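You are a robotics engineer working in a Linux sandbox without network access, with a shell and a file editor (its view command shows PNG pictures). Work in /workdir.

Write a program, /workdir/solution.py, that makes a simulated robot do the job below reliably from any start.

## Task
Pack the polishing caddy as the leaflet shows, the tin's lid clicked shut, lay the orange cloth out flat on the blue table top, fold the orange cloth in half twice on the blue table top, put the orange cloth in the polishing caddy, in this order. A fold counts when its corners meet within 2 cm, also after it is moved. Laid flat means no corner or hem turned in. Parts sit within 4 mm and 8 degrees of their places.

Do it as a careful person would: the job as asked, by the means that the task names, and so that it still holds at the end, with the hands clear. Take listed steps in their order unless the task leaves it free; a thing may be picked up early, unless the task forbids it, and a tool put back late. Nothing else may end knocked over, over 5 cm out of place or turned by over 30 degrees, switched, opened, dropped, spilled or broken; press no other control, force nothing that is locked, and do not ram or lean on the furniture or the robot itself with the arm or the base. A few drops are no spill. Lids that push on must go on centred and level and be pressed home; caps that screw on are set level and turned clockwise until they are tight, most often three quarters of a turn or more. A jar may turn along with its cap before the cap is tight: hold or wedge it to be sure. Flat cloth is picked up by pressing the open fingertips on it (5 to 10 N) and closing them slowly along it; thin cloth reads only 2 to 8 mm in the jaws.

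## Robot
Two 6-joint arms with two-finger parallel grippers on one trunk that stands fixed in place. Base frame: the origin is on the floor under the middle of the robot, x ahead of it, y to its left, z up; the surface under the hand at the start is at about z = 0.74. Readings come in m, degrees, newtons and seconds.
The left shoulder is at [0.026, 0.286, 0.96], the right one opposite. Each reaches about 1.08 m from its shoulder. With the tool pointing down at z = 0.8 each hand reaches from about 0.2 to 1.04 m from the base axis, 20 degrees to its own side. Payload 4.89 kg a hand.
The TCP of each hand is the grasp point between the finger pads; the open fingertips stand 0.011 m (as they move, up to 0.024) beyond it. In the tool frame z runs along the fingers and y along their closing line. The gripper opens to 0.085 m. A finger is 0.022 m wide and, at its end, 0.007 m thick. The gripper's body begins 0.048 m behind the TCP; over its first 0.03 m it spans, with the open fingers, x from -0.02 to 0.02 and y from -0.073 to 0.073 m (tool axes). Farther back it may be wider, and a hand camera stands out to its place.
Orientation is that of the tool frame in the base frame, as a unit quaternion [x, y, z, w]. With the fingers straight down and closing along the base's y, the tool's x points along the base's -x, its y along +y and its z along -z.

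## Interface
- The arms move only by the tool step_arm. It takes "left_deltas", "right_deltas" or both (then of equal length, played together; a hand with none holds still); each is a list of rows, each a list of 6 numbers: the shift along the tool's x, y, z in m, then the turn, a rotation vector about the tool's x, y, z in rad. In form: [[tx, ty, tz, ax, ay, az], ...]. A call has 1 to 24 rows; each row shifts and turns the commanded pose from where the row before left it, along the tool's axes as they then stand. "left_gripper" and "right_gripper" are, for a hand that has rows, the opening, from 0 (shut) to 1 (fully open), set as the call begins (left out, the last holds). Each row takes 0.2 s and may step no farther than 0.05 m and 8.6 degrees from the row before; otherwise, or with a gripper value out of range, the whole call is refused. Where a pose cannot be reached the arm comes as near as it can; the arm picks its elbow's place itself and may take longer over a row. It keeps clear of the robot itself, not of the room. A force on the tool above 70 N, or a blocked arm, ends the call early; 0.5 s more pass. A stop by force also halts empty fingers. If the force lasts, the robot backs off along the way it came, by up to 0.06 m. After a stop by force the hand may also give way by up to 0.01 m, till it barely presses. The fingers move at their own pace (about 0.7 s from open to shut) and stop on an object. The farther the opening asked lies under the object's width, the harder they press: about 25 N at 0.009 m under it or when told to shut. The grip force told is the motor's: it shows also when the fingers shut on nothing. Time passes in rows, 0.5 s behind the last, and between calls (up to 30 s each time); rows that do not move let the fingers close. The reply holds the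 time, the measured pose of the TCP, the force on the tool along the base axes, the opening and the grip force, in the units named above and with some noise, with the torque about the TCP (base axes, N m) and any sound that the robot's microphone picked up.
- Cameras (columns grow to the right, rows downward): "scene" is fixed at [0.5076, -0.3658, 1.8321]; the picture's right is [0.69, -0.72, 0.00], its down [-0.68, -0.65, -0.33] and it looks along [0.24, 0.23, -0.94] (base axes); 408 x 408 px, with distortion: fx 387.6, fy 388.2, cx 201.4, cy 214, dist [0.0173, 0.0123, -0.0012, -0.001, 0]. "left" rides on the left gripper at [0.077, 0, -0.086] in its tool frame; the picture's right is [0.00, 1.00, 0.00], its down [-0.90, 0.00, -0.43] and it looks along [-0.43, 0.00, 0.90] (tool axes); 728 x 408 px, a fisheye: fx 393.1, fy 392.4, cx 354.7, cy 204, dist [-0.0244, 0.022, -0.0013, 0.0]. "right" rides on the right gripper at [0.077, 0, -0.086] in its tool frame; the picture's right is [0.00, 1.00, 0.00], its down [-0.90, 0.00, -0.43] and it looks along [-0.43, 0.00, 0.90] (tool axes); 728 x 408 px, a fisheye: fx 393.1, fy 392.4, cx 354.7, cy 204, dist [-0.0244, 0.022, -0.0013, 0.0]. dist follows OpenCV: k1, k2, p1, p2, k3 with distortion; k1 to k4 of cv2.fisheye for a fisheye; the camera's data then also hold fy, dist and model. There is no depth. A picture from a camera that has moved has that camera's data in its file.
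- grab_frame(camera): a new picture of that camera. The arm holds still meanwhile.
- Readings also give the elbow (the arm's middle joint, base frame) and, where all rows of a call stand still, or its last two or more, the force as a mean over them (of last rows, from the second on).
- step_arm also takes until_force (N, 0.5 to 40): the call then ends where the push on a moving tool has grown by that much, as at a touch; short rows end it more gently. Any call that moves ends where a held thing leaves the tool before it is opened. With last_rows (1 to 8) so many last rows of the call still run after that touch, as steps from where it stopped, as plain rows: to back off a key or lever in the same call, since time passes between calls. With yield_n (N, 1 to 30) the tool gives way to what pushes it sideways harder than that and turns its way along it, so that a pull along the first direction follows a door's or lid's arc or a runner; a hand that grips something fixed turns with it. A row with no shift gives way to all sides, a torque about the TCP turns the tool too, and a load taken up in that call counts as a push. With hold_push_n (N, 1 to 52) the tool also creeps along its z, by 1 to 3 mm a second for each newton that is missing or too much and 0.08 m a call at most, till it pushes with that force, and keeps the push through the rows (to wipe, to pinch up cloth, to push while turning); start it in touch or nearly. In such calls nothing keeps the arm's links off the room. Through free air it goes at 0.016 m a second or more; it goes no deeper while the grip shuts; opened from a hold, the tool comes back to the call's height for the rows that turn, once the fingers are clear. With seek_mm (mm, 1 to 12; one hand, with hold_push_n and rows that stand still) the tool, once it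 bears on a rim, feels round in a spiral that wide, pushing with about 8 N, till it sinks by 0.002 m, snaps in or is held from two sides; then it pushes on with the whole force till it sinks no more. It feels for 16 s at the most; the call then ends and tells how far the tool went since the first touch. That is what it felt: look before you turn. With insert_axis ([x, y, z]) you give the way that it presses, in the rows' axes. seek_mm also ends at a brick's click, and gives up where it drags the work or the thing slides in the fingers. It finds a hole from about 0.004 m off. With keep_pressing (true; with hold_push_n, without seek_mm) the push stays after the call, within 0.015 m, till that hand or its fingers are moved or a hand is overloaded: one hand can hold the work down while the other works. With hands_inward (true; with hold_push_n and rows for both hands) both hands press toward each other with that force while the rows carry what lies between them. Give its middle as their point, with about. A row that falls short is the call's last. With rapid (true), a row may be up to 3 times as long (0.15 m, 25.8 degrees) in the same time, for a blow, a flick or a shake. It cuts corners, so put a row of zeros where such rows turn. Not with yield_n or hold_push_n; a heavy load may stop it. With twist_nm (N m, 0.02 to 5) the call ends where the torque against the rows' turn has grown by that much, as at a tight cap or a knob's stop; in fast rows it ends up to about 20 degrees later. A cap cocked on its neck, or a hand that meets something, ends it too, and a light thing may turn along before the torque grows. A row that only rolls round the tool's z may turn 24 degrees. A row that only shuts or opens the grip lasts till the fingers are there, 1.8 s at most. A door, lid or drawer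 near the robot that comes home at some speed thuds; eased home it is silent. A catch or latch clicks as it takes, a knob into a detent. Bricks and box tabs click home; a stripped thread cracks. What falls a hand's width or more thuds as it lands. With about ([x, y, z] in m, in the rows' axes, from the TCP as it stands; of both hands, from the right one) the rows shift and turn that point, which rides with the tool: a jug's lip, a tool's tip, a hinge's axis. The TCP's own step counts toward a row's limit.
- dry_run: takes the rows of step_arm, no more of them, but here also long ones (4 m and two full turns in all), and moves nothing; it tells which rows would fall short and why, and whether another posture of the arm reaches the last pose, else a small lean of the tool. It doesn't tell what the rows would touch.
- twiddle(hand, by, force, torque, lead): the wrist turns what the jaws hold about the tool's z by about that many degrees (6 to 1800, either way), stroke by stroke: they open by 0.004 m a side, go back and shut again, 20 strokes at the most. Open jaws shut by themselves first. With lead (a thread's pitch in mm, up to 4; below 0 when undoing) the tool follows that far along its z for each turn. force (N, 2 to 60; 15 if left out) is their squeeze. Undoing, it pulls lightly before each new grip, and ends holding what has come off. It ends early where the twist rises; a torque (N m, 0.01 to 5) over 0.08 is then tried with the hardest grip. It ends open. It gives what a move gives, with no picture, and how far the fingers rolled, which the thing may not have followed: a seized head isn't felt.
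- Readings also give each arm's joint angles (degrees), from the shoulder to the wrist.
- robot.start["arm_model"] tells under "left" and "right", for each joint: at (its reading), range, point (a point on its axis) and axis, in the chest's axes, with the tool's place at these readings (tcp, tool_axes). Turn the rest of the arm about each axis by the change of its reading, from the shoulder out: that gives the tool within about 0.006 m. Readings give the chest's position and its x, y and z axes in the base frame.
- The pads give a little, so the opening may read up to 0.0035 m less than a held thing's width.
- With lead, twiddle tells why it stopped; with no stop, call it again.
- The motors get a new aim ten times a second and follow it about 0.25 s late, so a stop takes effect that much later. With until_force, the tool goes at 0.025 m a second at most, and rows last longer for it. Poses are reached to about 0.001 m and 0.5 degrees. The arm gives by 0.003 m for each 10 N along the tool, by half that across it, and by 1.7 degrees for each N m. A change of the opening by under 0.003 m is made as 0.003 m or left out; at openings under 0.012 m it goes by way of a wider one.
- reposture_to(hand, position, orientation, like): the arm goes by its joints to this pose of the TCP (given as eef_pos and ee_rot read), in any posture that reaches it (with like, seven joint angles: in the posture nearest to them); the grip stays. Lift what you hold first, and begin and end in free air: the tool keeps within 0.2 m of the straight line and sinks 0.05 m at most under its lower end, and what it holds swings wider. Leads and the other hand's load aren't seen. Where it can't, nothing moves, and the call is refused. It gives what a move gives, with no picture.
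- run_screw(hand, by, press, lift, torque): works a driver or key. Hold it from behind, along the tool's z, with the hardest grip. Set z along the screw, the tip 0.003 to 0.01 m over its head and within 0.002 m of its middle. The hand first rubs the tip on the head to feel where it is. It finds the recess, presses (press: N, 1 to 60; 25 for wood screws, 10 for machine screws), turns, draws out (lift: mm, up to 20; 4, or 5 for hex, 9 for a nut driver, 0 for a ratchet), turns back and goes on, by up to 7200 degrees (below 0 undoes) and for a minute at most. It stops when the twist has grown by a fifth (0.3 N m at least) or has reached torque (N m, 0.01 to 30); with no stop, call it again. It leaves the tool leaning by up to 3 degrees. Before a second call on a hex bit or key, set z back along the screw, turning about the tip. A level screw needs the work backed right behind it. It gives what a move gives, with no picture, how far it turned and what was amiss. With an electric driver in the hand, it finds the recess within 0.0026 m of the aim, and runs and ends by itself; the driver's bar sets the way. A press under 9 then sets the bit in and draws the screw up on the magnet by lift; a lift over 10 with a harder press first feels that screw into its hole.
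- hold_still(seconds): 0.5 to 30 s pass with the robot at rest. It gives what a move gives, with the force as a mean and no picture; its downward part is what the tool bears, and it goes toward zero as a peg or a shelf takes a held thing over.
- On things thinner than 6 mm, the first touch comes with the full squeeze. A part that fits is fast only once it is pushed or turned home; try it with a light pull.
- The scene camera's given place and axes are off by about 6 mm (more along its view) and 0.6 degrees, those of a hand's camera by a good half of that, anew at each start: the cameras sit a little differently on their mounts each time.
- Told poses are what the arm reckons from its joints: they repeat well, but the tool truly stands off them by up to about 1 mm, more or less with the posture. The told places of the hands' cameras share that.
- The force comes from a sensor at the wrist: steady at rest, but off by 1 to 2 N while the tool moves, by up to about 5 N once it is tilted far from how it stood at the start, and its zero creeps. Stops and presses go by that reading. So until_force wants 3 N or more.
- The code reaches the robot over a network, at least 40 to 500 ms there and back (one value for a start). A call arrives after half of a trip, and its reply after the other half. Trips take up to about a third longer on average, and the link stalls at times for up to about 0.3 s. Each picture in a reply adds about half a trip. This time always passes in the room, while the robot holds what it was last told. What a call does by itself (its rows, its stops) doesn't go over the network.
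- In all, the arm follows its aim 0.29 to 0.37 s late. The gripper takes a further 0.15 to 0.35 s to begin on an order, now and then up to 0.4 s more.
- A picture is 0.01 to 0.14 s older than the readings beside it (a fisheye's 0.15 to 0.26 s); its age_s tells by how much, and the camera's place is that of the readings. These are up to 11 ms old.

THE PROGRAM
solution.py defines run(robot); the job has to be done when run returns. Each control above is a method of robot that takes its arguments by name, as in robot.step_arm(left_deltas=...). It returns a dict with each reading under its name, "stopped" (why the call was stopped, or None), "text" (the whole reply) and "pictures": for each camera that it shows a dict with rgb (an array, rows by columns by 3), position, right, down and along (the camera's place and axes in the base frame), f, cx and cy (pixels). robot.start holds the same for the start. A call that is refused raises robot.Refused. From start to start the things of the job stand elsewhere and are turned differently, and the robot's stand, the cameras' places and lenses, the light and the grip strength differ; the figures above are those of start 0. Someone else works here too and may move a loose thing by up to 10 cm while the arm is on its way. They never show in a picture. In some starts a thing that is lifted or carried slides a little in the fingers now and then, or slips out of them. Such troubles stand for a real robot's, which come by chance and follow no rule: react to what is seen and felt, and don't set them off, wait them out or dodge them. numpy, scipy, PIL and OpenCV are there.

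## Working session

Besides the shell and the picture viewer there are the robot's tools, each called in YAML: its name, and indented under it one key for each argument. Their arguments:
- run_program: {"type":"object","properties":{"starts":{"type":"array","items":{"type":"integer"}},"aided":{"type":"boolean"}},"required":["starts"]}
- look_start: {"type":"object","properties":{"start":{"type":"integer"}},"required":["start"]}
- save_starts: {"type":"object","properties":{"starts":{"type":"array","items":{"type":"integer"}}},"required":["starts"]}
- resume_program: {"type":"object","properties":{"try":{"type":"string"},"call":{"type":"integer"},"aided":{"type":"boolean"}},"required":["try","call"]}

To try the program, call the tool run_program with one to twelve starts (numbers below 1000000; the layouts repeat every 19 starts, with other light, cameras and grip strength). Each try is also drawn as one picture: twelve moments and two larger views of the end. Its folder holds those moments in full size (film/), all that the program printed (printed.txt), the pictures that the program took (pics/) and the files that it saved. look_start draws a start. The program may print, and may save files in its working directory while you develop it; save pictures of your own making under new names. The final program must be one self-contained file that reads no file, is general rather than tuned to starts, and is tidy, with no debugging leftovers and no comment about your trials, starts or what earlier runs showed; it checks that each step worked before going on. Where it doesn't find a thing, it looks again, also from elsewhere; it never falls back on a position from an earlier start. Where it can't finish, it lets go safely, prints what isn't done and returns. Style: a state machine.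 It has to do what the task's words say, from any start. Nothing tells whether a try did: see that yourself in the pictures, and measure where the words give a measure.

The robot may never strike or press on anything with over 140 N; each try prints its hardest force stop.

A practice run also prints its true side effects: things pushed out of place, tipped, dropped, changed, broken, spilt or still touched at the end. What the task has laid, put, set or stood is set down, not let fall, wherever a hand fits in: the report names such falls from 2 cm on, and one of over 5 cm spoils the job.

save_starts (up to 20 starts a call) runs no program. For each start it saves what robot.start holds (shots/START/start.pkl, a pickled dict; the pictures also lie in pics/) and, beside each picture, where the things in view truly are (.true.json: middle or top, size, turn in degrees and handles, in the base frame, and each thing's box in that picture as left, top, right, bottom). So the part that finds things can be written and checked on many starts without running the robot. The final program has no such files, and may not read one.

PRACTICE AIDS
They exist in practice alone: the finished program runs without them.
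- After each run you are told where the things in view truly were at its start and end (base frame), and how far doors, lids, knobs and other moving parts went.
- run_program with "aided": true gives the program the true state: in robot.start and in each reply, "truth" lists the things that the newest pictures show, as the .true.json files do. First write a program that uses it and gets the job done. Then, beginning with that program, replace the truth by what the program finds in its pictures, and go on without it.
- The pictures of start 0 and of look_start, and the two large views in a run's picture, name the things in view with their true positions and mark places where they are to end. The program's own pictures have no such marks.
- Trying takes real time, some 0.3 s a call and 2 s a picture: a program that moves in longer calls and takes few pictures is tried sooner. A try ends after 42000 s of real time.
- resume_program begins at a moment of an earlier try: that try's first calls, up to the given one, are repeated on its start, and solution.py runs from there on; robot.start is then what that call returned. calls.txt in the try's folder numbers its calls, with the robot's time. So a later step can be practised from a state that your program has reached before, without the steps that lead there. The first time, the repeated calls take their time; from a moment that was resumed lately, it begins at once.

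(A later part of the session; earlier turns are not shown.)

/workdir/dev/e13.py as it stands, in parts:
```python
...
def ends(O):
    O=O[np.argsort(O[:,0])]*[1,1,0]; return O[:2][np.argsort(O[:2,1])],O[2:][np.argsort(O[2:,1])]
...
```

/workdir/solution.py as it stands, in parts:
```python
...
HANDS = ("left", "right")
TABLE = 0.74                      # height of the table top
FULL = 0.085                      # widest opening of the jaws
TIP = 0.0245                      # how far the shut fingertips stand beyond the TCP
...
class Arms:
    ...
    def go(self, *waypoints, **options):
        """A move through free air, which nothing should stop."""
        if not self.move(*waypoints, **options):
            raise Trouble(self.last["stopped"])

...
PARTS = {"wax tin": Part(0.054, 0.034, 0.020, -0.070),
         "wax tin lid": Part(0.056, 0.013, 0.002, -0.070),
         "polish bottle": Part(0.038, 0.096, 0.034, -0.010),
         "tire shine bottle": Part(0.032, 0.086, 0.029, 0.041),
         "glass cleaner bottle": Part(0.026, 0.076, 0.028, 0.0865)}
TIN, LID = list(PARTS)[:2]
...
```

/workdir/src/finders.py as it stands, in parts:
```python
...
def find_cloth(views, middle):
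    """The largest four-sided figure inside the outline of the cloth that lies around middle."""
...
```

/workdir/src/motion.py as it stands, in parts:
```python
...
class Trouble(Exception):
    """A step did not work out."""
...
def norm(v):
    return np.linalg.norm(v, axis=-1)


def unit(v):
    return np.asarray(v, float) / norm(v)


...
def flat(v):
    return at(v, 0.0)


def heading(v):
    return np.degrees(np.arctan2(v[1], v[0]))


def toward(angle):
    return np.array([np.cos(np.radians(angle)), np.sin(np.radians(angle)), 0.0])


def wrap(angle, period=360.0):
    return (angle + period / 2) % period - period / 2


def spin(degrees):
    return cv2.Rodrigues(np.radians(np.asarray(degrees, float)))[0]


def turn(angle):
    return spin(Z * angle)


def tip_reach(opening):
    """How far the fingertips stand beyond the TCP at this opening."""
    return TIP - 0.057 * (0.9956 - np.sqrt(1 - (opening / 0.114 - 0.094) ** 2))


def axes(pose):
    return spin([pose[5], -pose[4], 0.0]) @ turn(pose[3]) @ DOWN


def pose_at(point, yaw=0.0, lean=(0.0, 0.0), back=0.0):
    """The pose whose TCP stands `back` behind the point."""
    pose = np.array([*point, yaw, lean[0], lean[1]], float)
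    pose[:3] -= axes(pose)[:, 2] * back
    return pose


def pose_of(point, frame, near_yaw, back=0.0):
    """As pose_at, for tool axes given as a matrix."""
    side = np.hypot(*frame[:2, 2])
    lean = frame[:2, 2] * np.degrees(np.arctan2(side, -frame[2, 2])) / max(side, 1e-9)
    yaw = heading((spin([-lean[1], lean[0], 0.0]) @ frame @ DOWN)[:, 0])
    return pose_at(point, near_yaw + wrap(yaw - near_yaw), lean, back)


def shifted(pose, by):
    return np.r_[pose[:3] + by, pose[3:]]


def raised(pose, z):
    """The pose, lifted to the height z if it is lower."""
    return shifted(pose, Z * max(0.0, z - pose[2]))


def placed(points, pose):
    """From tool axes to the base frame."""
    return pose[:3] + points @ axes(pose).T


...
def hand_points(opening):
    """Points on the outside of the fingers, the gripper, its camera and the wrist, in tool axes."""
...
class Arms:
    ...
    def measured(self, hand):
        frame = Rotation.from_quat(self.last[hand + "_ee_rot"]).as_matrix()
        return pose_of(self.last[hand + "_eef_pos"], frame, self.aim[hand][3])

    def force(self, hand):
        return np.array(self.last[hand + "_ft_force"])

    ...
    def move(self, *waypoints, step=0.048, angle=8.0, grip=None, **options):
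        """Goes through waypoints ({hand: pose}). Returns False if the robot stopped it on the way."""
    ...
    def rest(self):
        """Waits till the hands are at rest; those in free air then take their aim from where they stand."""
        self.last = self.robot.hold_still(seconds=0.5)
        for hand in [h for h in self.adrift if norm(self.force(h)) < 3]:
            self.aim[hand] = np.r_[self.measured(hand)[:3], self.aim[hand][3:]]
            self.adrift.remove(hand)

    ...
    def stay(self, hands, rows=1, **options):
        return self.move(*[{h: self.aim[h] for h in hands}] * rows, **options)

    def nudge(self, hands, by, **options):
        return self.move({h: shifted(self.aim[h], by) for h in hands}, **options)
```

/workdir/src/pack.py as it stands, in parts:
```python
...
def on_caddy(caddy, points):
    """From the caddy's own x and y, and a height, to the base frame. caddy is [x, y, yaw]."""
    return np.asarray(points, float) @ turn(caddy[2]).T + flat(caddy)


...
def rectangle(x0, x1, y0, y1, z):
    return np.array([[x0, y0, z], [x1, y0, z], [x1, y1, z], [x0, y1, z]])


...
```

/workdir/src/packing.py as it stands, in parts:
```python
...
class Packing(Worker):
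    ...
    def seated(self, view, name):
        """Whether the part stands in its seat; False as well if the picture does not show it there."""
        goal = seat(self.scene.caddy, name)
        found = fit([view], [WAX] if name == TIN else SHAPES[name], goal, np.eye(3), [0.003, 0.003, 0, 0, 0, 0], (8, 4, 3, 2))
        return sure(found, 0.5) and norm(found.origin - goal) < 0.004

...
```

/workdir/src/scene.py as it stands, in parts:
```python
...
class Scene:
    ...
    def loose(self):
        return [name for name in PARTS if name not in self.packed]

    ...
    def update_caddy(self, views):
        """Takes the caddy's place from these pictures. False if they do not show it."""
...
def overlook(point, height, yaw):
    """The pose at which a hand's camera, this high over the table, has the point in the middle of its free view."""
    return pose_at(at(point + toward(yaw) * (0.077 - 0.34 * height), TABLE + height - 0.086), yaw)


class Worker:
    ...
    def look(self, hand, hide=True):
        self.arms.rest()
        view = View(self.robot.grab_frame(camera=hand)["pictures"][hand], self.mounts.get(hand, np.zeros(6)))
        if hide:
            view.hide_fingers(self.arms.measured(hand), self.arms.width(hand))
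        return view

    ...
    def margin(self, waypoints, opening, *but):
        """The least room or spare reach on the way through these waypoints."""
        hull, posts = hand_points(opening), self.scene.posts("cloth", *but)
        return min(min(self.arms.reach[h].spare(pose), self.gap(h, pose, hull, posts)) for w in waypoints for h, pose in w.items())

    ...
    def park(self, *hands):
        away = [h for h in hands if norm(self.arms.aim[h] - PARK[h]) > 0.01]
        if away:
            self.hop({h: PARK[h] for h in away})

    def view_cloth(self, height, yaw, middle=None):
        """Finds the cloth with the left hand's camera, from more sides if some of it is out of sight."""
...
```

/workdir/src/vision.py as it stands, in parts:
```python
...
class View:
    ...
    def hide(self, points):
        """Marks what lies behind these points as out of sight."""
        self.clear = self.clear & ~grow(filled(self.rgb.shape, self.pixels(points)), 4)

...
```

```bash
cd /workdir; cat > src/folding.py <<'EOF'


# ---------------------------------------------------------------- the cloth's shapes and the hands' paths

SHEET, STRIP, PACKET = range(3)   # the cloth after no, one and two folds
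SIZES = {SHEET: (CLOTH, CLOTH, 0.016), STRIP: (CLOTH, CLOTH / 2, 0.028), PACKET: (CLOTH / 2, CLOTH / 2, 0.036)}
BEARING, TILT = 84, 55            # how a hand comes along the table's edge to what hangs over it
OFF_EDGE, DIP = 0.0175, 0.031     # how far before that edge its fingertips are, and how far they first dip
Clamp = namedtuple("Clamp", "tip middle diagonal length roll")      # where and how the packet's open corner is held


def sides(corners):
    return np.roll(corners, -1, 0) - corners


def has_shape(cloth, shape):
    """Whether the outline is a rectangle of the size that the cloth has after that many folds."""
    length, width, slack = SIZES[shape]
    errors = np.r_[np.sort(norm(sides(cloth.corners))) - [width, width, length, length],
                   norm(cloth.corners[:2] - cloth.corners[2:]) - np.hypot(length, width)]
    return abs(errors).max() < slack and abs(cloth.area - length * width) < slack * (length + width)


def hems(corners):
    """The sides of an outline that look most like a whole hem: as long as one, and square at both ends."""
    runs = sides(corners)
    ways = runs / norm(runs)[:, None]
    slant = abs((ways * np.roll(ways, 1, 0)).sum(1))
    cost = abs(norm(runs) - CLOTH) / 0.03 + 3 * (slant + np.roll(slant, -1)) + 2 * (corners + runs / 2)[:, 0]
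    return [(corners[k], corners[k] + runs[k]) for k in np.argsort(cost) if cost[k] < cost.min() + 1]


def strip_ends(corners):
    """The near end and the far end of the strip, each from right to left."""
    return [end[np.argsort(end[:, 1])] for end in np.split(corners[np.argsort(corners[:, 0])], 2)]


def lay_curve(length, drag, rest, count):
    """How a hand lays down cloth that hangs this long: the share still to go, the distance from the end, the height."""
    return [(s, drag * s ** 3 + length * s ** 2, rest + (length + 0.004 - rest) * s) for s in np.linspace(1, 0, count)]


def slanted(tip, bearing, tilt, yaw):
    """The shut fingertips at tip, pointing along bearing and tilted that far from straight down."""
    return pose_at(tip, yaw, toward(bearing) * tilt, TIP)


def tip_of(pose):
    return placed(Z * TIP, pose)


def pointing(pose):
    return unit(flat(axes(pose)[:, 2]))


def parted(pose, opening):
    """The pose at which the lower fingertip, at this opening, stands where it does in the shut pose."""
    _, line, along = axes(pose).T
    return shifted(pose, line * np.sign(line[2]) * opening / 2 + along * (TIP - tip_reach(opening)))


def dipped(poses, opening, back=0.0):
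    """Open hands with the lower finger under the level of the table top, and this far back from the cloth."""
    return {h: shifted(parted(pose, opening), -Z * DIP - pointing(pose) * back) for h, pose in poses.items()}


def page_turn(edge, near, far, last_tilt):
    """Waypoints on which both hands carry the strip's overhanging end over to its far end."""
    along, waypoints = unit((far - near).sum(0)), [{} for _ in range(25)]
    across = np.cross(Z, along)
    for hand, side, corner, goal in zip(("right", "left"), (1, -1), near, far):
        start = np.array([edge - OFF_EDGE, corner[1] + side * 0.018, TABLE + 0.008])
        inset = start - corner + along * 0.009 + across * 0.003 * (side > 0)
        end = at(goal - along * (inset @ along) + across * (inset @ across), TABLE + 0.014)
        for waypoint, t in zip(waypoints, np.linspace(0, 1, len(waypoints))):
            bearing = side * (BEARING + (180 - 2 * BEARING) * t)
            tip = start + (end - start) * (0.25 * (1 - np.cos(np.pi * t)) + 0.5 * t) + Z * 0.11 * abs(np.sin(np.pi * t)) ** 0.8
            waypoint[hand] = slanted(tip, bearing, TILT + (last_tilt - TILT) * t, bearing + 90 - side * 180 * t)
    return waypoints


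def dangling(clamp, tip, angle, bend, tilt):
    """The waypoint of the hand that holds the packet's corner, turned by angle and bent down along the diagonal."""
    yaw = BEARING + clamp.roll
    frame = turn(angle) @ spin(np.cross(Z, clamp.diagonal) * bend) @ axes(slanted(tip, BEARING, tilt, yaw))
    return {"right": pose_of(tip, frame, yaw + angle, TIP)}


class Pinches:
    """Two pinches on the cloth that move as if they sat on one bar."""

    def __init__(self, poses):
        self.middle = at(np.mean([tip_of(pose) for pose in poses.values()], 0), TABLE + 0.002)
        self.places = {h: (flat(tip_of(pose) - self.middle), pose[3]) for h, pose in poses.items()}

    def at(self, middle, angle=0.0, lean=(0.0, 0.0), left_lean=None):
        leans = {"right": lean, "left": lean if left_lean is None else left_lean}
        return {h: pose_at(middle + turn(angle) @ place, yaw + angle, leans[h], TIP) for h, (place, yaw) in self.places.items()}


# ---------------------------------------------------------------- folding

class Folding(Worker):
    """The steps that lay the cloth flat, fold it twice and put it in the tray."""

    def __init__(self, robot):
        super().__init__(robot)
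        self.shape = None         # the shape that the cloth was last given
        self.open_corner = None   # where the packet's four free corners lie
        self.clamp = self.angle = None
        self.spreads = 0

    # -------- planning

    def roomiest(self, options, waypoints_of, opening, *but):
        """The first option whose waypoints have room to spare, or else the one with the most room."""
        best = (-np.inf, None)
        for option in options:
            room = self.margin(waypoints_of(option), opening, *but)
            if room > 0.012:
                return option
            best = max(best, (room, option), key=lambda pair: pair[0])
        if best[0] < -0.01:
            raise Trouble("there is no room to handle the cloth")
        return best[1]

    def leftmost(self, farthest):
        """The y up to which other things take up the table, as far out as this x."""
        posts = self.scene.posts("cloth")
        posts = posts[posts[:, 0] < farthest]
        return np.max(posts[:, 1] + posts[:, 2], initial=-0.5)

    def lay_path(self, clamp, angle, first_tilt, last_tilt):
        """Waypoints that lay the hanging packet along a diagonal of the tray."""
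        way = turn(angle) @ clamp.diagonal
        end = on_caddy(self.scene.caddy, [0, TRAY, TABLE]) + turn(angle) @ flat(clamp.tip - clamp.middle) + way * 0.006
        return [dangling(clamp, end + way * ahead + Z * height, angle, 15 * share, last_tilt + (first_tilt - last_tilt) * share)
                for share, ahead, height in lay_curve(clamp.length, 0.035, 0.022, 16)]

    def plan_lay(self, clamps):
        """Of the ways to hold the packet and the tray's four corners, the handiest."""
        def cost(option):
            clamp, angle, _, last_tilt = option
            return abs(angle + 45) + 5 * (40 - last_tilt) + 20 * (clamp.roll > 0)

        angles = wrap(self.scene.caddy[2] + np.arange(45, 360, 90) - heading(clamps[0].diagonal) + 70) - 70
        options = [(clamp, angle, *tilts) for clamp, angle, tilts in product(clamps, angles, ((55, 40), (40, 25), (40, 12)))]
        return self.roomiest(sorted(options, key=cost), lambda option: self.lay_path(*option)[::3], 0.022, "caddy")

    # -------- handling

    def pinch(self, points, line, yaw, opening, force):
        """Presses both hands' open fingertips on the cloth, shuts them along the line and lifts a little."""
        arms, yaw = self.arms, yaw + wrap(heading(line) - 90 - yaw, 180)
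        poses = {h: pose_at(at(point, TABLE + 0.005), yaw, back=tip_reach(opening)) for h, point in points.items()}
        self.hop({h: shifted(pose, Z * 0.02) for h, pose in poses.items()}, opening)
        zero = np.mean([arms.force(h)[2] for h in HANDS])
        arms.go(poses, step=0.01)
        arms.stay(HANDS, 4, hold_push_n=force + float(np.clip(zero, -2, 2)))
        arms.nudge(HANDS, Z * (TIP - tip_reach(opening)) / 2, grip=0)
        arms.stay(HANDS, 2)
        pinches = Pinches({h: np.r_[arms.measured(h)[:3], poses[h][3:]] for h in HANDS})
        arms.nudge(HANDS, Z * 0.03, step=0.015)
        arms.rest()
        self.check_hold(*HANDS)
        return pinches

    def check_hold(self, *hands):
        if min(self.arms.width(h) for h in hands) < 0.001:
            raise Trouble("the fingers did not get the cloth")

    def release(self, behind, away):
        """Opens the pinches so that the finger away from `behind` stays put, and leaves that way."""
        arms = self.arms
        lines = {h: axes(arms.aim[h])[:, 1] * np.sign(axes(arms.aim[h])[:, 1] @ behind) for h in HANDS}
        arms.move(*[{h: shifted(arms.aim[h], lines[h] * 0.005 * k) for h in HANDS} for k in (1, 2, 3, 3, 3)], grip=0.03)
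        arms.go(*[{h: shifted(arms.aim[h], Z * up - behind * out) for h in HANDS}
                  for out, up in ((away, 0.02), (away + 0.01, 0.08))], step=0.015)

    def slide(self, poses, opening, **options):
        """Presses the left fingertips lightly on the cloth at the first pose and takes it along through the others."""
        arms = self.arms
        self.hop({"left": shifted(poses[0], Z * 0.025)}, opening)
        arms.go({"left": shifted(poses[0], Z * 0.012)})
        arms.rest()
        push = float(max(1.0, 4 + arms.force("left")[2]))
        arms.move({"left": shifted(poses[0], -Z * 0.006)}, until_force=3, step=0.004)
        arms.stay(["left"], 2, hold_push_n=push)
        level = arms.aim["left"][2] - poses[0][2]
        arms.go(*[{"left": shifted(pose, Z * level)} for pose in poses[1:] + poses[-1:]], hold_push_n=push, **options)
        arms.nudge(["left"], Z * 0.06, step=0.02)

    def clamp_overhang(self, poses, opening):
        """Slips the lower fingers under cloth that hangs over the table's edge, lifts it and shuts the upper ones on it."""
        arms = self.arms
        self.hop(dipped(poses, opening, 0.045), opening)
        arms.go(dipped(poses, opening), step=0.012)
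        arms.go({h: parted(pose, opening) for h, pose in poses.items()}, step=0.008)
        for width in (0.042, 0.026, 0.013, 0.0):
            arms.go({h: parted(pose, max(width, 0.003)) for h, pose in poses.items()}, grip=width)
        arms.stay(poses, 2)
        self.check_hold(*poses)

    def unclamp(self, hands, opening):
        self.arms.move(*[{h: parted(self.arms.aim[h], opening) for h in hands}] * 2, grip=opening)

    # -------- states

    def inspect_cloth(self, middle=None, height=0.46, yaw=0):
        """Looks at the cloth and names the step that its shape and place call for."""
        scene = self.scene
        cloth = self.view_cloth(scene.cloth.corners.mean(0) if middle is None else middle, height, yaw)
        if has_shape(cloth, SHEET):
            self.shape = SHEET
            return "fold_once"
        if self.shape is None or not has_shape(cloth, self.shape):
            return "spread"
        if self.shape == STRIP:
            near, far = strip_ends(cloth.corners)
            ready = abs(scene.edge - 0.02 - near[:, 0].mean()) < 0.011 and abs(heading((far - near).sum(0))) < 4
            return "fold_again" if ready else "pull_strip"
        if scene.in_tray(cloth.corners):
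            return "check_all"
        self.open_corner = cloth.corners[np.argmin(norm(cloth.corners - self.open_corner))]
        askew = wrap(heading(self.open_corner - cloth.corners.mean(0)) + 150)
        return "take_packet" if abs(scene.edge - 0.03 - self.open_corner[0]) < 0.011 and abs(askew) < 22 else "swing_packet"

    def spread(self):
        """Takes both ends of a hem, lets the cloth hang from them and lays it out, far side first."""
        arms, scene, choices = self.arms, self.scene, hems(self.scene.cloth.corners)
        hem, self.shape = choices[self.spreads % len(choices)], None
        self.spreads += 1
        inward = np.cross(Z, unit(hem[1] - hem[0]))
        right, left = sorted(hem, key=lambda corner: corner[1] + 0.2 * corner[0])
        along, length = unit(left - right), CLOTH - 0.036
        points = {"right": right + along * 0.015 + inward * 0.012, "left": left - along * 0.015 + inward * 0.012}
        pinches, angle = self.pinch(points, inward, 0, 0.04, 6), wrap(90 - heading(along))
        x = max(scene.edge + 0.03, 0.45) + 0.032
        end = np.array([x, max(0.08, self.leftmost(x + 0.34) + 0.2), TABLE])
        up = at(np.minimum(pinches.middle + inward * 0.07, [0.66, 1, 1]), TABLE + 0.27)
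        hang = end + (X + Z) * (length + 0.03)
        arms.go(*[pinches.at(up + (hang - up) * t, angle * (0.15 + 0.85 * t), X * 28 * t) for t in np.linspace(0, 1, 13)], step=0.03)
        self.check_hold(*HANDS)
        arms.go(*[pinches.at(end + X * ahead + Z * height, angle, X * 28)
                  for _, ahead, height in lay_curve(length, 0.03, 0.008, 18)], step=0.035)
        self.release(X, 0.03)
        return self.inspect_cloth(end + X * 0.13)

    def fold_once(self):
        """Lifts the cloth by its middle line, so that the halves hang together, and lays it down as a strip."""
        arms, scene, corners = self.arms, self.scene, self.scene.cloth.corners
        a, b, c, d = np.roll(corners, -np.argmin(corners @ (X + Y)), 0)
        along, length = unit(c + d - a - b), CLOTH / 2 - 0.025
        across = np.cross(along, Z)
        points = {"right": (a + b) / 2 + along * 0.015 - across * 0.004, "left": (c + d) / 2 - along * 0.015 - across * 0.006}
        pinches, angle = self.pinch(points, across, 90, 0.05, 8), -heading(along)
        x = max(scene.edge + 0.03, 0.40) + 0.16
        end = np.array([x, max(0.04, self.leftmost(x + 0.2) + 0.13) - 0.042 + length, TABLE])
        arms.go(pinches.at(pinches.middle + Z * (length + 0.04)), step=0.025)
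        arms.go(pinches.at(end - Y * (length + 0.06) + Z * (length + 0.035), angle, -Y * 16), step=0.025)
        arms.rest()
        self.check_hold(*HANDS)
        arms.go(*[pinches.at(end - Y * ahead + Z * height, angle, -Y * (33 - 17 * share), -Y * (55 - 39 * share))
                  for share, ahead, height in lay_curve(length, 0.04, 0.012, 14)], step=0.025)
        self.release(-Y, 0.01)
        self.shape = STRIP
        return self.inspect_cloth(end - Y * 0.06, 0.34, 90)

    def pull_strip(self):
        """Slides the strip till its near end hangs over the table's edge, where both hands have room."""
        edge, (near, far) = self.scene.edge, strip_ends(self.scene.cloth.corners)
        along = unit((far - near).sum(0))

        def turning(lane):
            return page_turn(edge, *strip_ends(rectangle(edge - 0.02, edge - 0.02 + CLOTH, lane, lane + CLOTH / 2, TABLE)), 50)[::2]

        lane = self.roomiest(max(0.13, 0.56 - edge) + np.arange(0, 0.121, 0.02), turning, 0.018)
        goal = np.array([edge + 0.13, lane + CLOTH / 4, TABLE + 0.003])
        self.slide([pose_at(at(near.mean(0) + along * 0.15, goal[2]), heading(along), back=tip_reach(FULL)),
                    pose_at(goal, back=tip_reach(FULL))], FULL, step=0.012)
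        return self.inspect_cloth(goal, 0.34, 90)

    def fold_again(self):
        """Clamps both plies of the overhanging end from either side and turns it over like a page."""
        arms, edge, (near, far) = self.arms, self.scene.edge, strip_ends(self.scene.cloth.corners)
        tilt = self.roomiest((50, 45, 40), lambda tilt: page_turn(edge, near, far, tilt)[::2], 0.018)
        first, *rest = page_turn(edge, near, far, tilt)
        self.clamp_overhang(first, 0.066)
        arms.go(*rest, angle=8.5)
        self.unclamp(HANDS, 0.018)
        arms.go({h: shifted(arms.aim[h], -pointing(arms.aim[h]) * 0.042) for h in HANDS}, step=0.012)
        arms.nudge(HANDS, Z * 0.09)
        self.shape, self.open_corner = PACKET, far[0]
        return self.inspect_cloth(far.mean(0) - X * CLOTH / 4, 0.34, 90)

    def swing_packet(self):
        """With one fingertip, turns the packet and brings its open corner over the table's edge."""
        edge, corner = self.scene.edge, self.open_corner
        out = unit(corner - self.scene.cloth.corners.mean(0))
        angle, pivot = wrap(-150 - heading(out)), corner - out * 0.15
        finger = at(corner - out * max(0.052, 1.2 * (edge + 0.01 - corner[0])), TABLE + 0.005)
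        turned = pivot + turn(angle) @ (corner - pivot)
        shift = X * (edge - 0.03 - turned[0]) + Y * max(0.0, max(0.15, 0.58 - edge) - turned[1])
        yaw = wrap(heading(out) + 90 + angle / 2, 180) - angle / 2
        self.slide([pose_at(pivot + turn(angle * t) @ (finger - pivot) + shift * t ** 3, yaw + angle * t, back=TIP)
                    for t in np.linspace(0, 1, 19)], 0.0, angle=8.5)
        self.open_corner = turned + shift
        return self.inspect_cloth(self.open_corner - toward(-150) * 0.11, 0.34, 0)

    def take_packet(self):
        """Clamps all four free corners at once and lifts the packet by them."""
        arms, corner = self.arms, self.open_corner
        diagonal = unit(self.scene.cloth.corners.mean(0) - corner)
        tip, middle = np.array([self.scene.edge - OFF_EDGE, corner[1] + 0.014, TABLE + 0.006]), corner + diagonal * 0.111
        length = (middle - tip) @ diagonal + 0.111
        clamp = self.plan_lay([Clamp(tip, middle, diagonal, length, roll) for roll in (-90, 90)])[0]
        tilt = self.roomiest((55, 50, 45), lambda tilt: [dipped(dangling(clamp, tip, 0, 0, tilt), 0.068, 0.045)], 0.068)
        self.park("left")
        self.clamp_overhang(dangling(clamp, tip, 0, 0, tilt), 0.068)
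        arms.go(*[dangling(clamp, tip + diagonal * length * 0.7 * t * t + Z * (length + 0.06) * t, 0, 15 * t, tilt + (TILT - tilt) * t)
                  for t in np.linspace(0, 1, 10)[1:]])
        self.check_hold("right")
        self.clamp, self.angle = clamp, 0.0
        return "carry_packet"

    def carry_packet(self):
        """Carries the packet over the tray; the other hand then looks whether the caddy is still there."""
        arms, scene, clamp = self.arms, self.scene, self.clamp
        plan = self.plan_lay([clamp])
        angle, tilt, z = plan[1] - self.angle, plan[2], TABLE + clamp.length + 0.13
        start, end = at(tip_of(arms.aim["right"]), z), at(tip_of(self.lay_path(*plan)[0]["right"]), z)
        middle = np.minimum((start + end) / 2, [0.68, 1, 2])
        arms.go(*[dangling(clamp, (1 - t) ** 2 * start + 2 * t * (1 - t) * middle + t * t * (end + unit(middle - end) * 0.03),
                           self.angle + angle * t, 15, TILT + (tilt - TILT) * t - 25 * np.sin(np.pi * t) * (abs(angle) > 100))
                  for t in np.linspace(0, 1, 12)])
        self.angle, before = plan[1], scene.caddy
        for yaw in (-90, -60):
            self.hop({"left": overlook(before, 0.55, yaw, 35)})
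            view = self.look("left")
            view.hide(placed(hand_points(0.0), arms.aim["right"]))
            view.hide_colour("cloth")
            if scene.update_caddy([view]):
                break
        self.park("left")
        return "lay_packet" if norm((scene.caddy - before) * [1, 1, 0.002]) < 0.012 else "carry_packet"

    def lay_packet(self):
        """Lays the packet in the tray, and draws the lower finger out along the diagonal."""
        arms, plan = self.arms, self.plan_lay([self.clamp])
        if abs(plan[1] - self.angle) > 20:
            return "carry_packet"
        first, *rest = self.lay_path(*plan)
        arms.go({"right": shifted(first["right"], Z * 0.035)})
        arms.rest()
        self.check_hold("right")
        arms.go(first, *rest, step=0.025)
        self.unclamp(["right"], 0.022)
        arms.nudge(["right"], Z * 0.012 - turn(plan[1]) @ self.clamp.diagonal * 0.028, step=0.008)
        pose = arms.aim["right"]
        arms.go({"right": np.r_[pose[:3] + Z * 0.08, pose[3], pose[4:] * 0.6]}, step=0.02)
        return "check_all"
EOF
cat > src/job.py <<'EOF'


# ---------------------------------------------------------------- the whole job

class Job(Packing, Folding):
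    """The state machine: each state is a method that returns the name of the next one, or None at the end."""

    MOST_STEPS, MOST_TROUBLES, MOST_SPREADS = 90, 10, 5

    def check_all(self):
        """Looks into the caddy, from more sides if need be, and sees that everything is in its place."""
        scene, views, seen = self.scene, [], set()
        self.park("left")
        for yaw in (0, 70, -70):
            self.hop({"right": overlook(scene.caddy, 0.34, yaw)})
            views.append(self.look("right"))
            bare = copy(views[-1])
            bare.hide_colour("cloth")
            scene.update_caddy([bare])
            seen |= {TIN} | {name for name in PARTS if self.seated(views[-1], name)}
            scene.cloth = find_cloth(views, scene.caddy) or scene.cloth
            scene.packed = [name for name in PARTS if name in seen or yaw != -70]
            if len(seen) == len(PARTS) and self.cloth_stowed():
                return None
        raise Trouble("not everything lies right in the caddy")

    def cloth_stowed(self):
        cloth = self.scene.cloth
        return self.shape == PACKET and has_shape(cloth, PACKET) and self.scene.in_tray(cloth.corners)

    def let_everything_go(self):
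        """Lowers what the hands hold till it rests, opens them and takes them up."""
        arms = self.arms
        arms.rest()
        for hand in HANDS:
            if self.grip is not None and hand == self.plan.hand or 0.001 < arms.width(hand) < 0.012:
                low = TABLE + 0.012 - tip_of(arms.aim[hand])[2]
                arms.nudge([hand], Z * min(low, 0.0), until_force=4, step=0.02)
        for hand in HANDS:
            arms.stay([hand], grip=min(FULL, arms.width(hand) + 0.025))
        self.grip = None
        for hand in HANDS:
            arms.move({hand: raised(arms.aim[hand], CRUISE)}, step=0.025)

    def recover(self):
        """Frees the hands after a step has failed, so that the work can go on from a new look at the table."""
        self.arms.rest()
        if self.grip is not None:
            if self.still_holding() and self.troubles % 3:
                return "set_down"
            self.scene.parts.pop(self.name, None)
            self.grip = self.grip if self.still_holding() else None
        self.let_everything_go()
        return "survey"

    def undone(self):
        tasks = [f"the {name} is not packed" for name in self.scene.loose()]
        tasks += ["the cloth is not laid flat"] * (self.shape is None) + ["the cloth is not folded twice"] * (self.shape != PACKET)
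        return tasks + ["the cloth is not in the caddy"] * (not self.cloth_stowed())

    def run(self):
        state, self.troubles = "survey", 0
        for _ in range(self.MOST_STEPS):
            if state is None or self.troubles > self.MOST_TROUBLES or state == "spread" and self.spreads >= self.MOST_SPREADS:
                break
            try:
                state = getattr(self, state)()
            except Exception as trouble:
                print(f"{state} failed: {trouble}")
                state, self.troubles = "recover", self.troubles + 1
        try:
            if state is not None:
                self.let_everything_go()
            self.park(*HANDS)
        except (Trouble, self.robot.Refused) as trouble:
            print(f"the hands are not parked: {trouble}")
        print("The job is done." if state is None else "Not done: " + "; ".join(self.undone() or ["the last check"]) + ".")


def run(robot):
    Job(robot).run()
EOF
```

```text
(no output)
```

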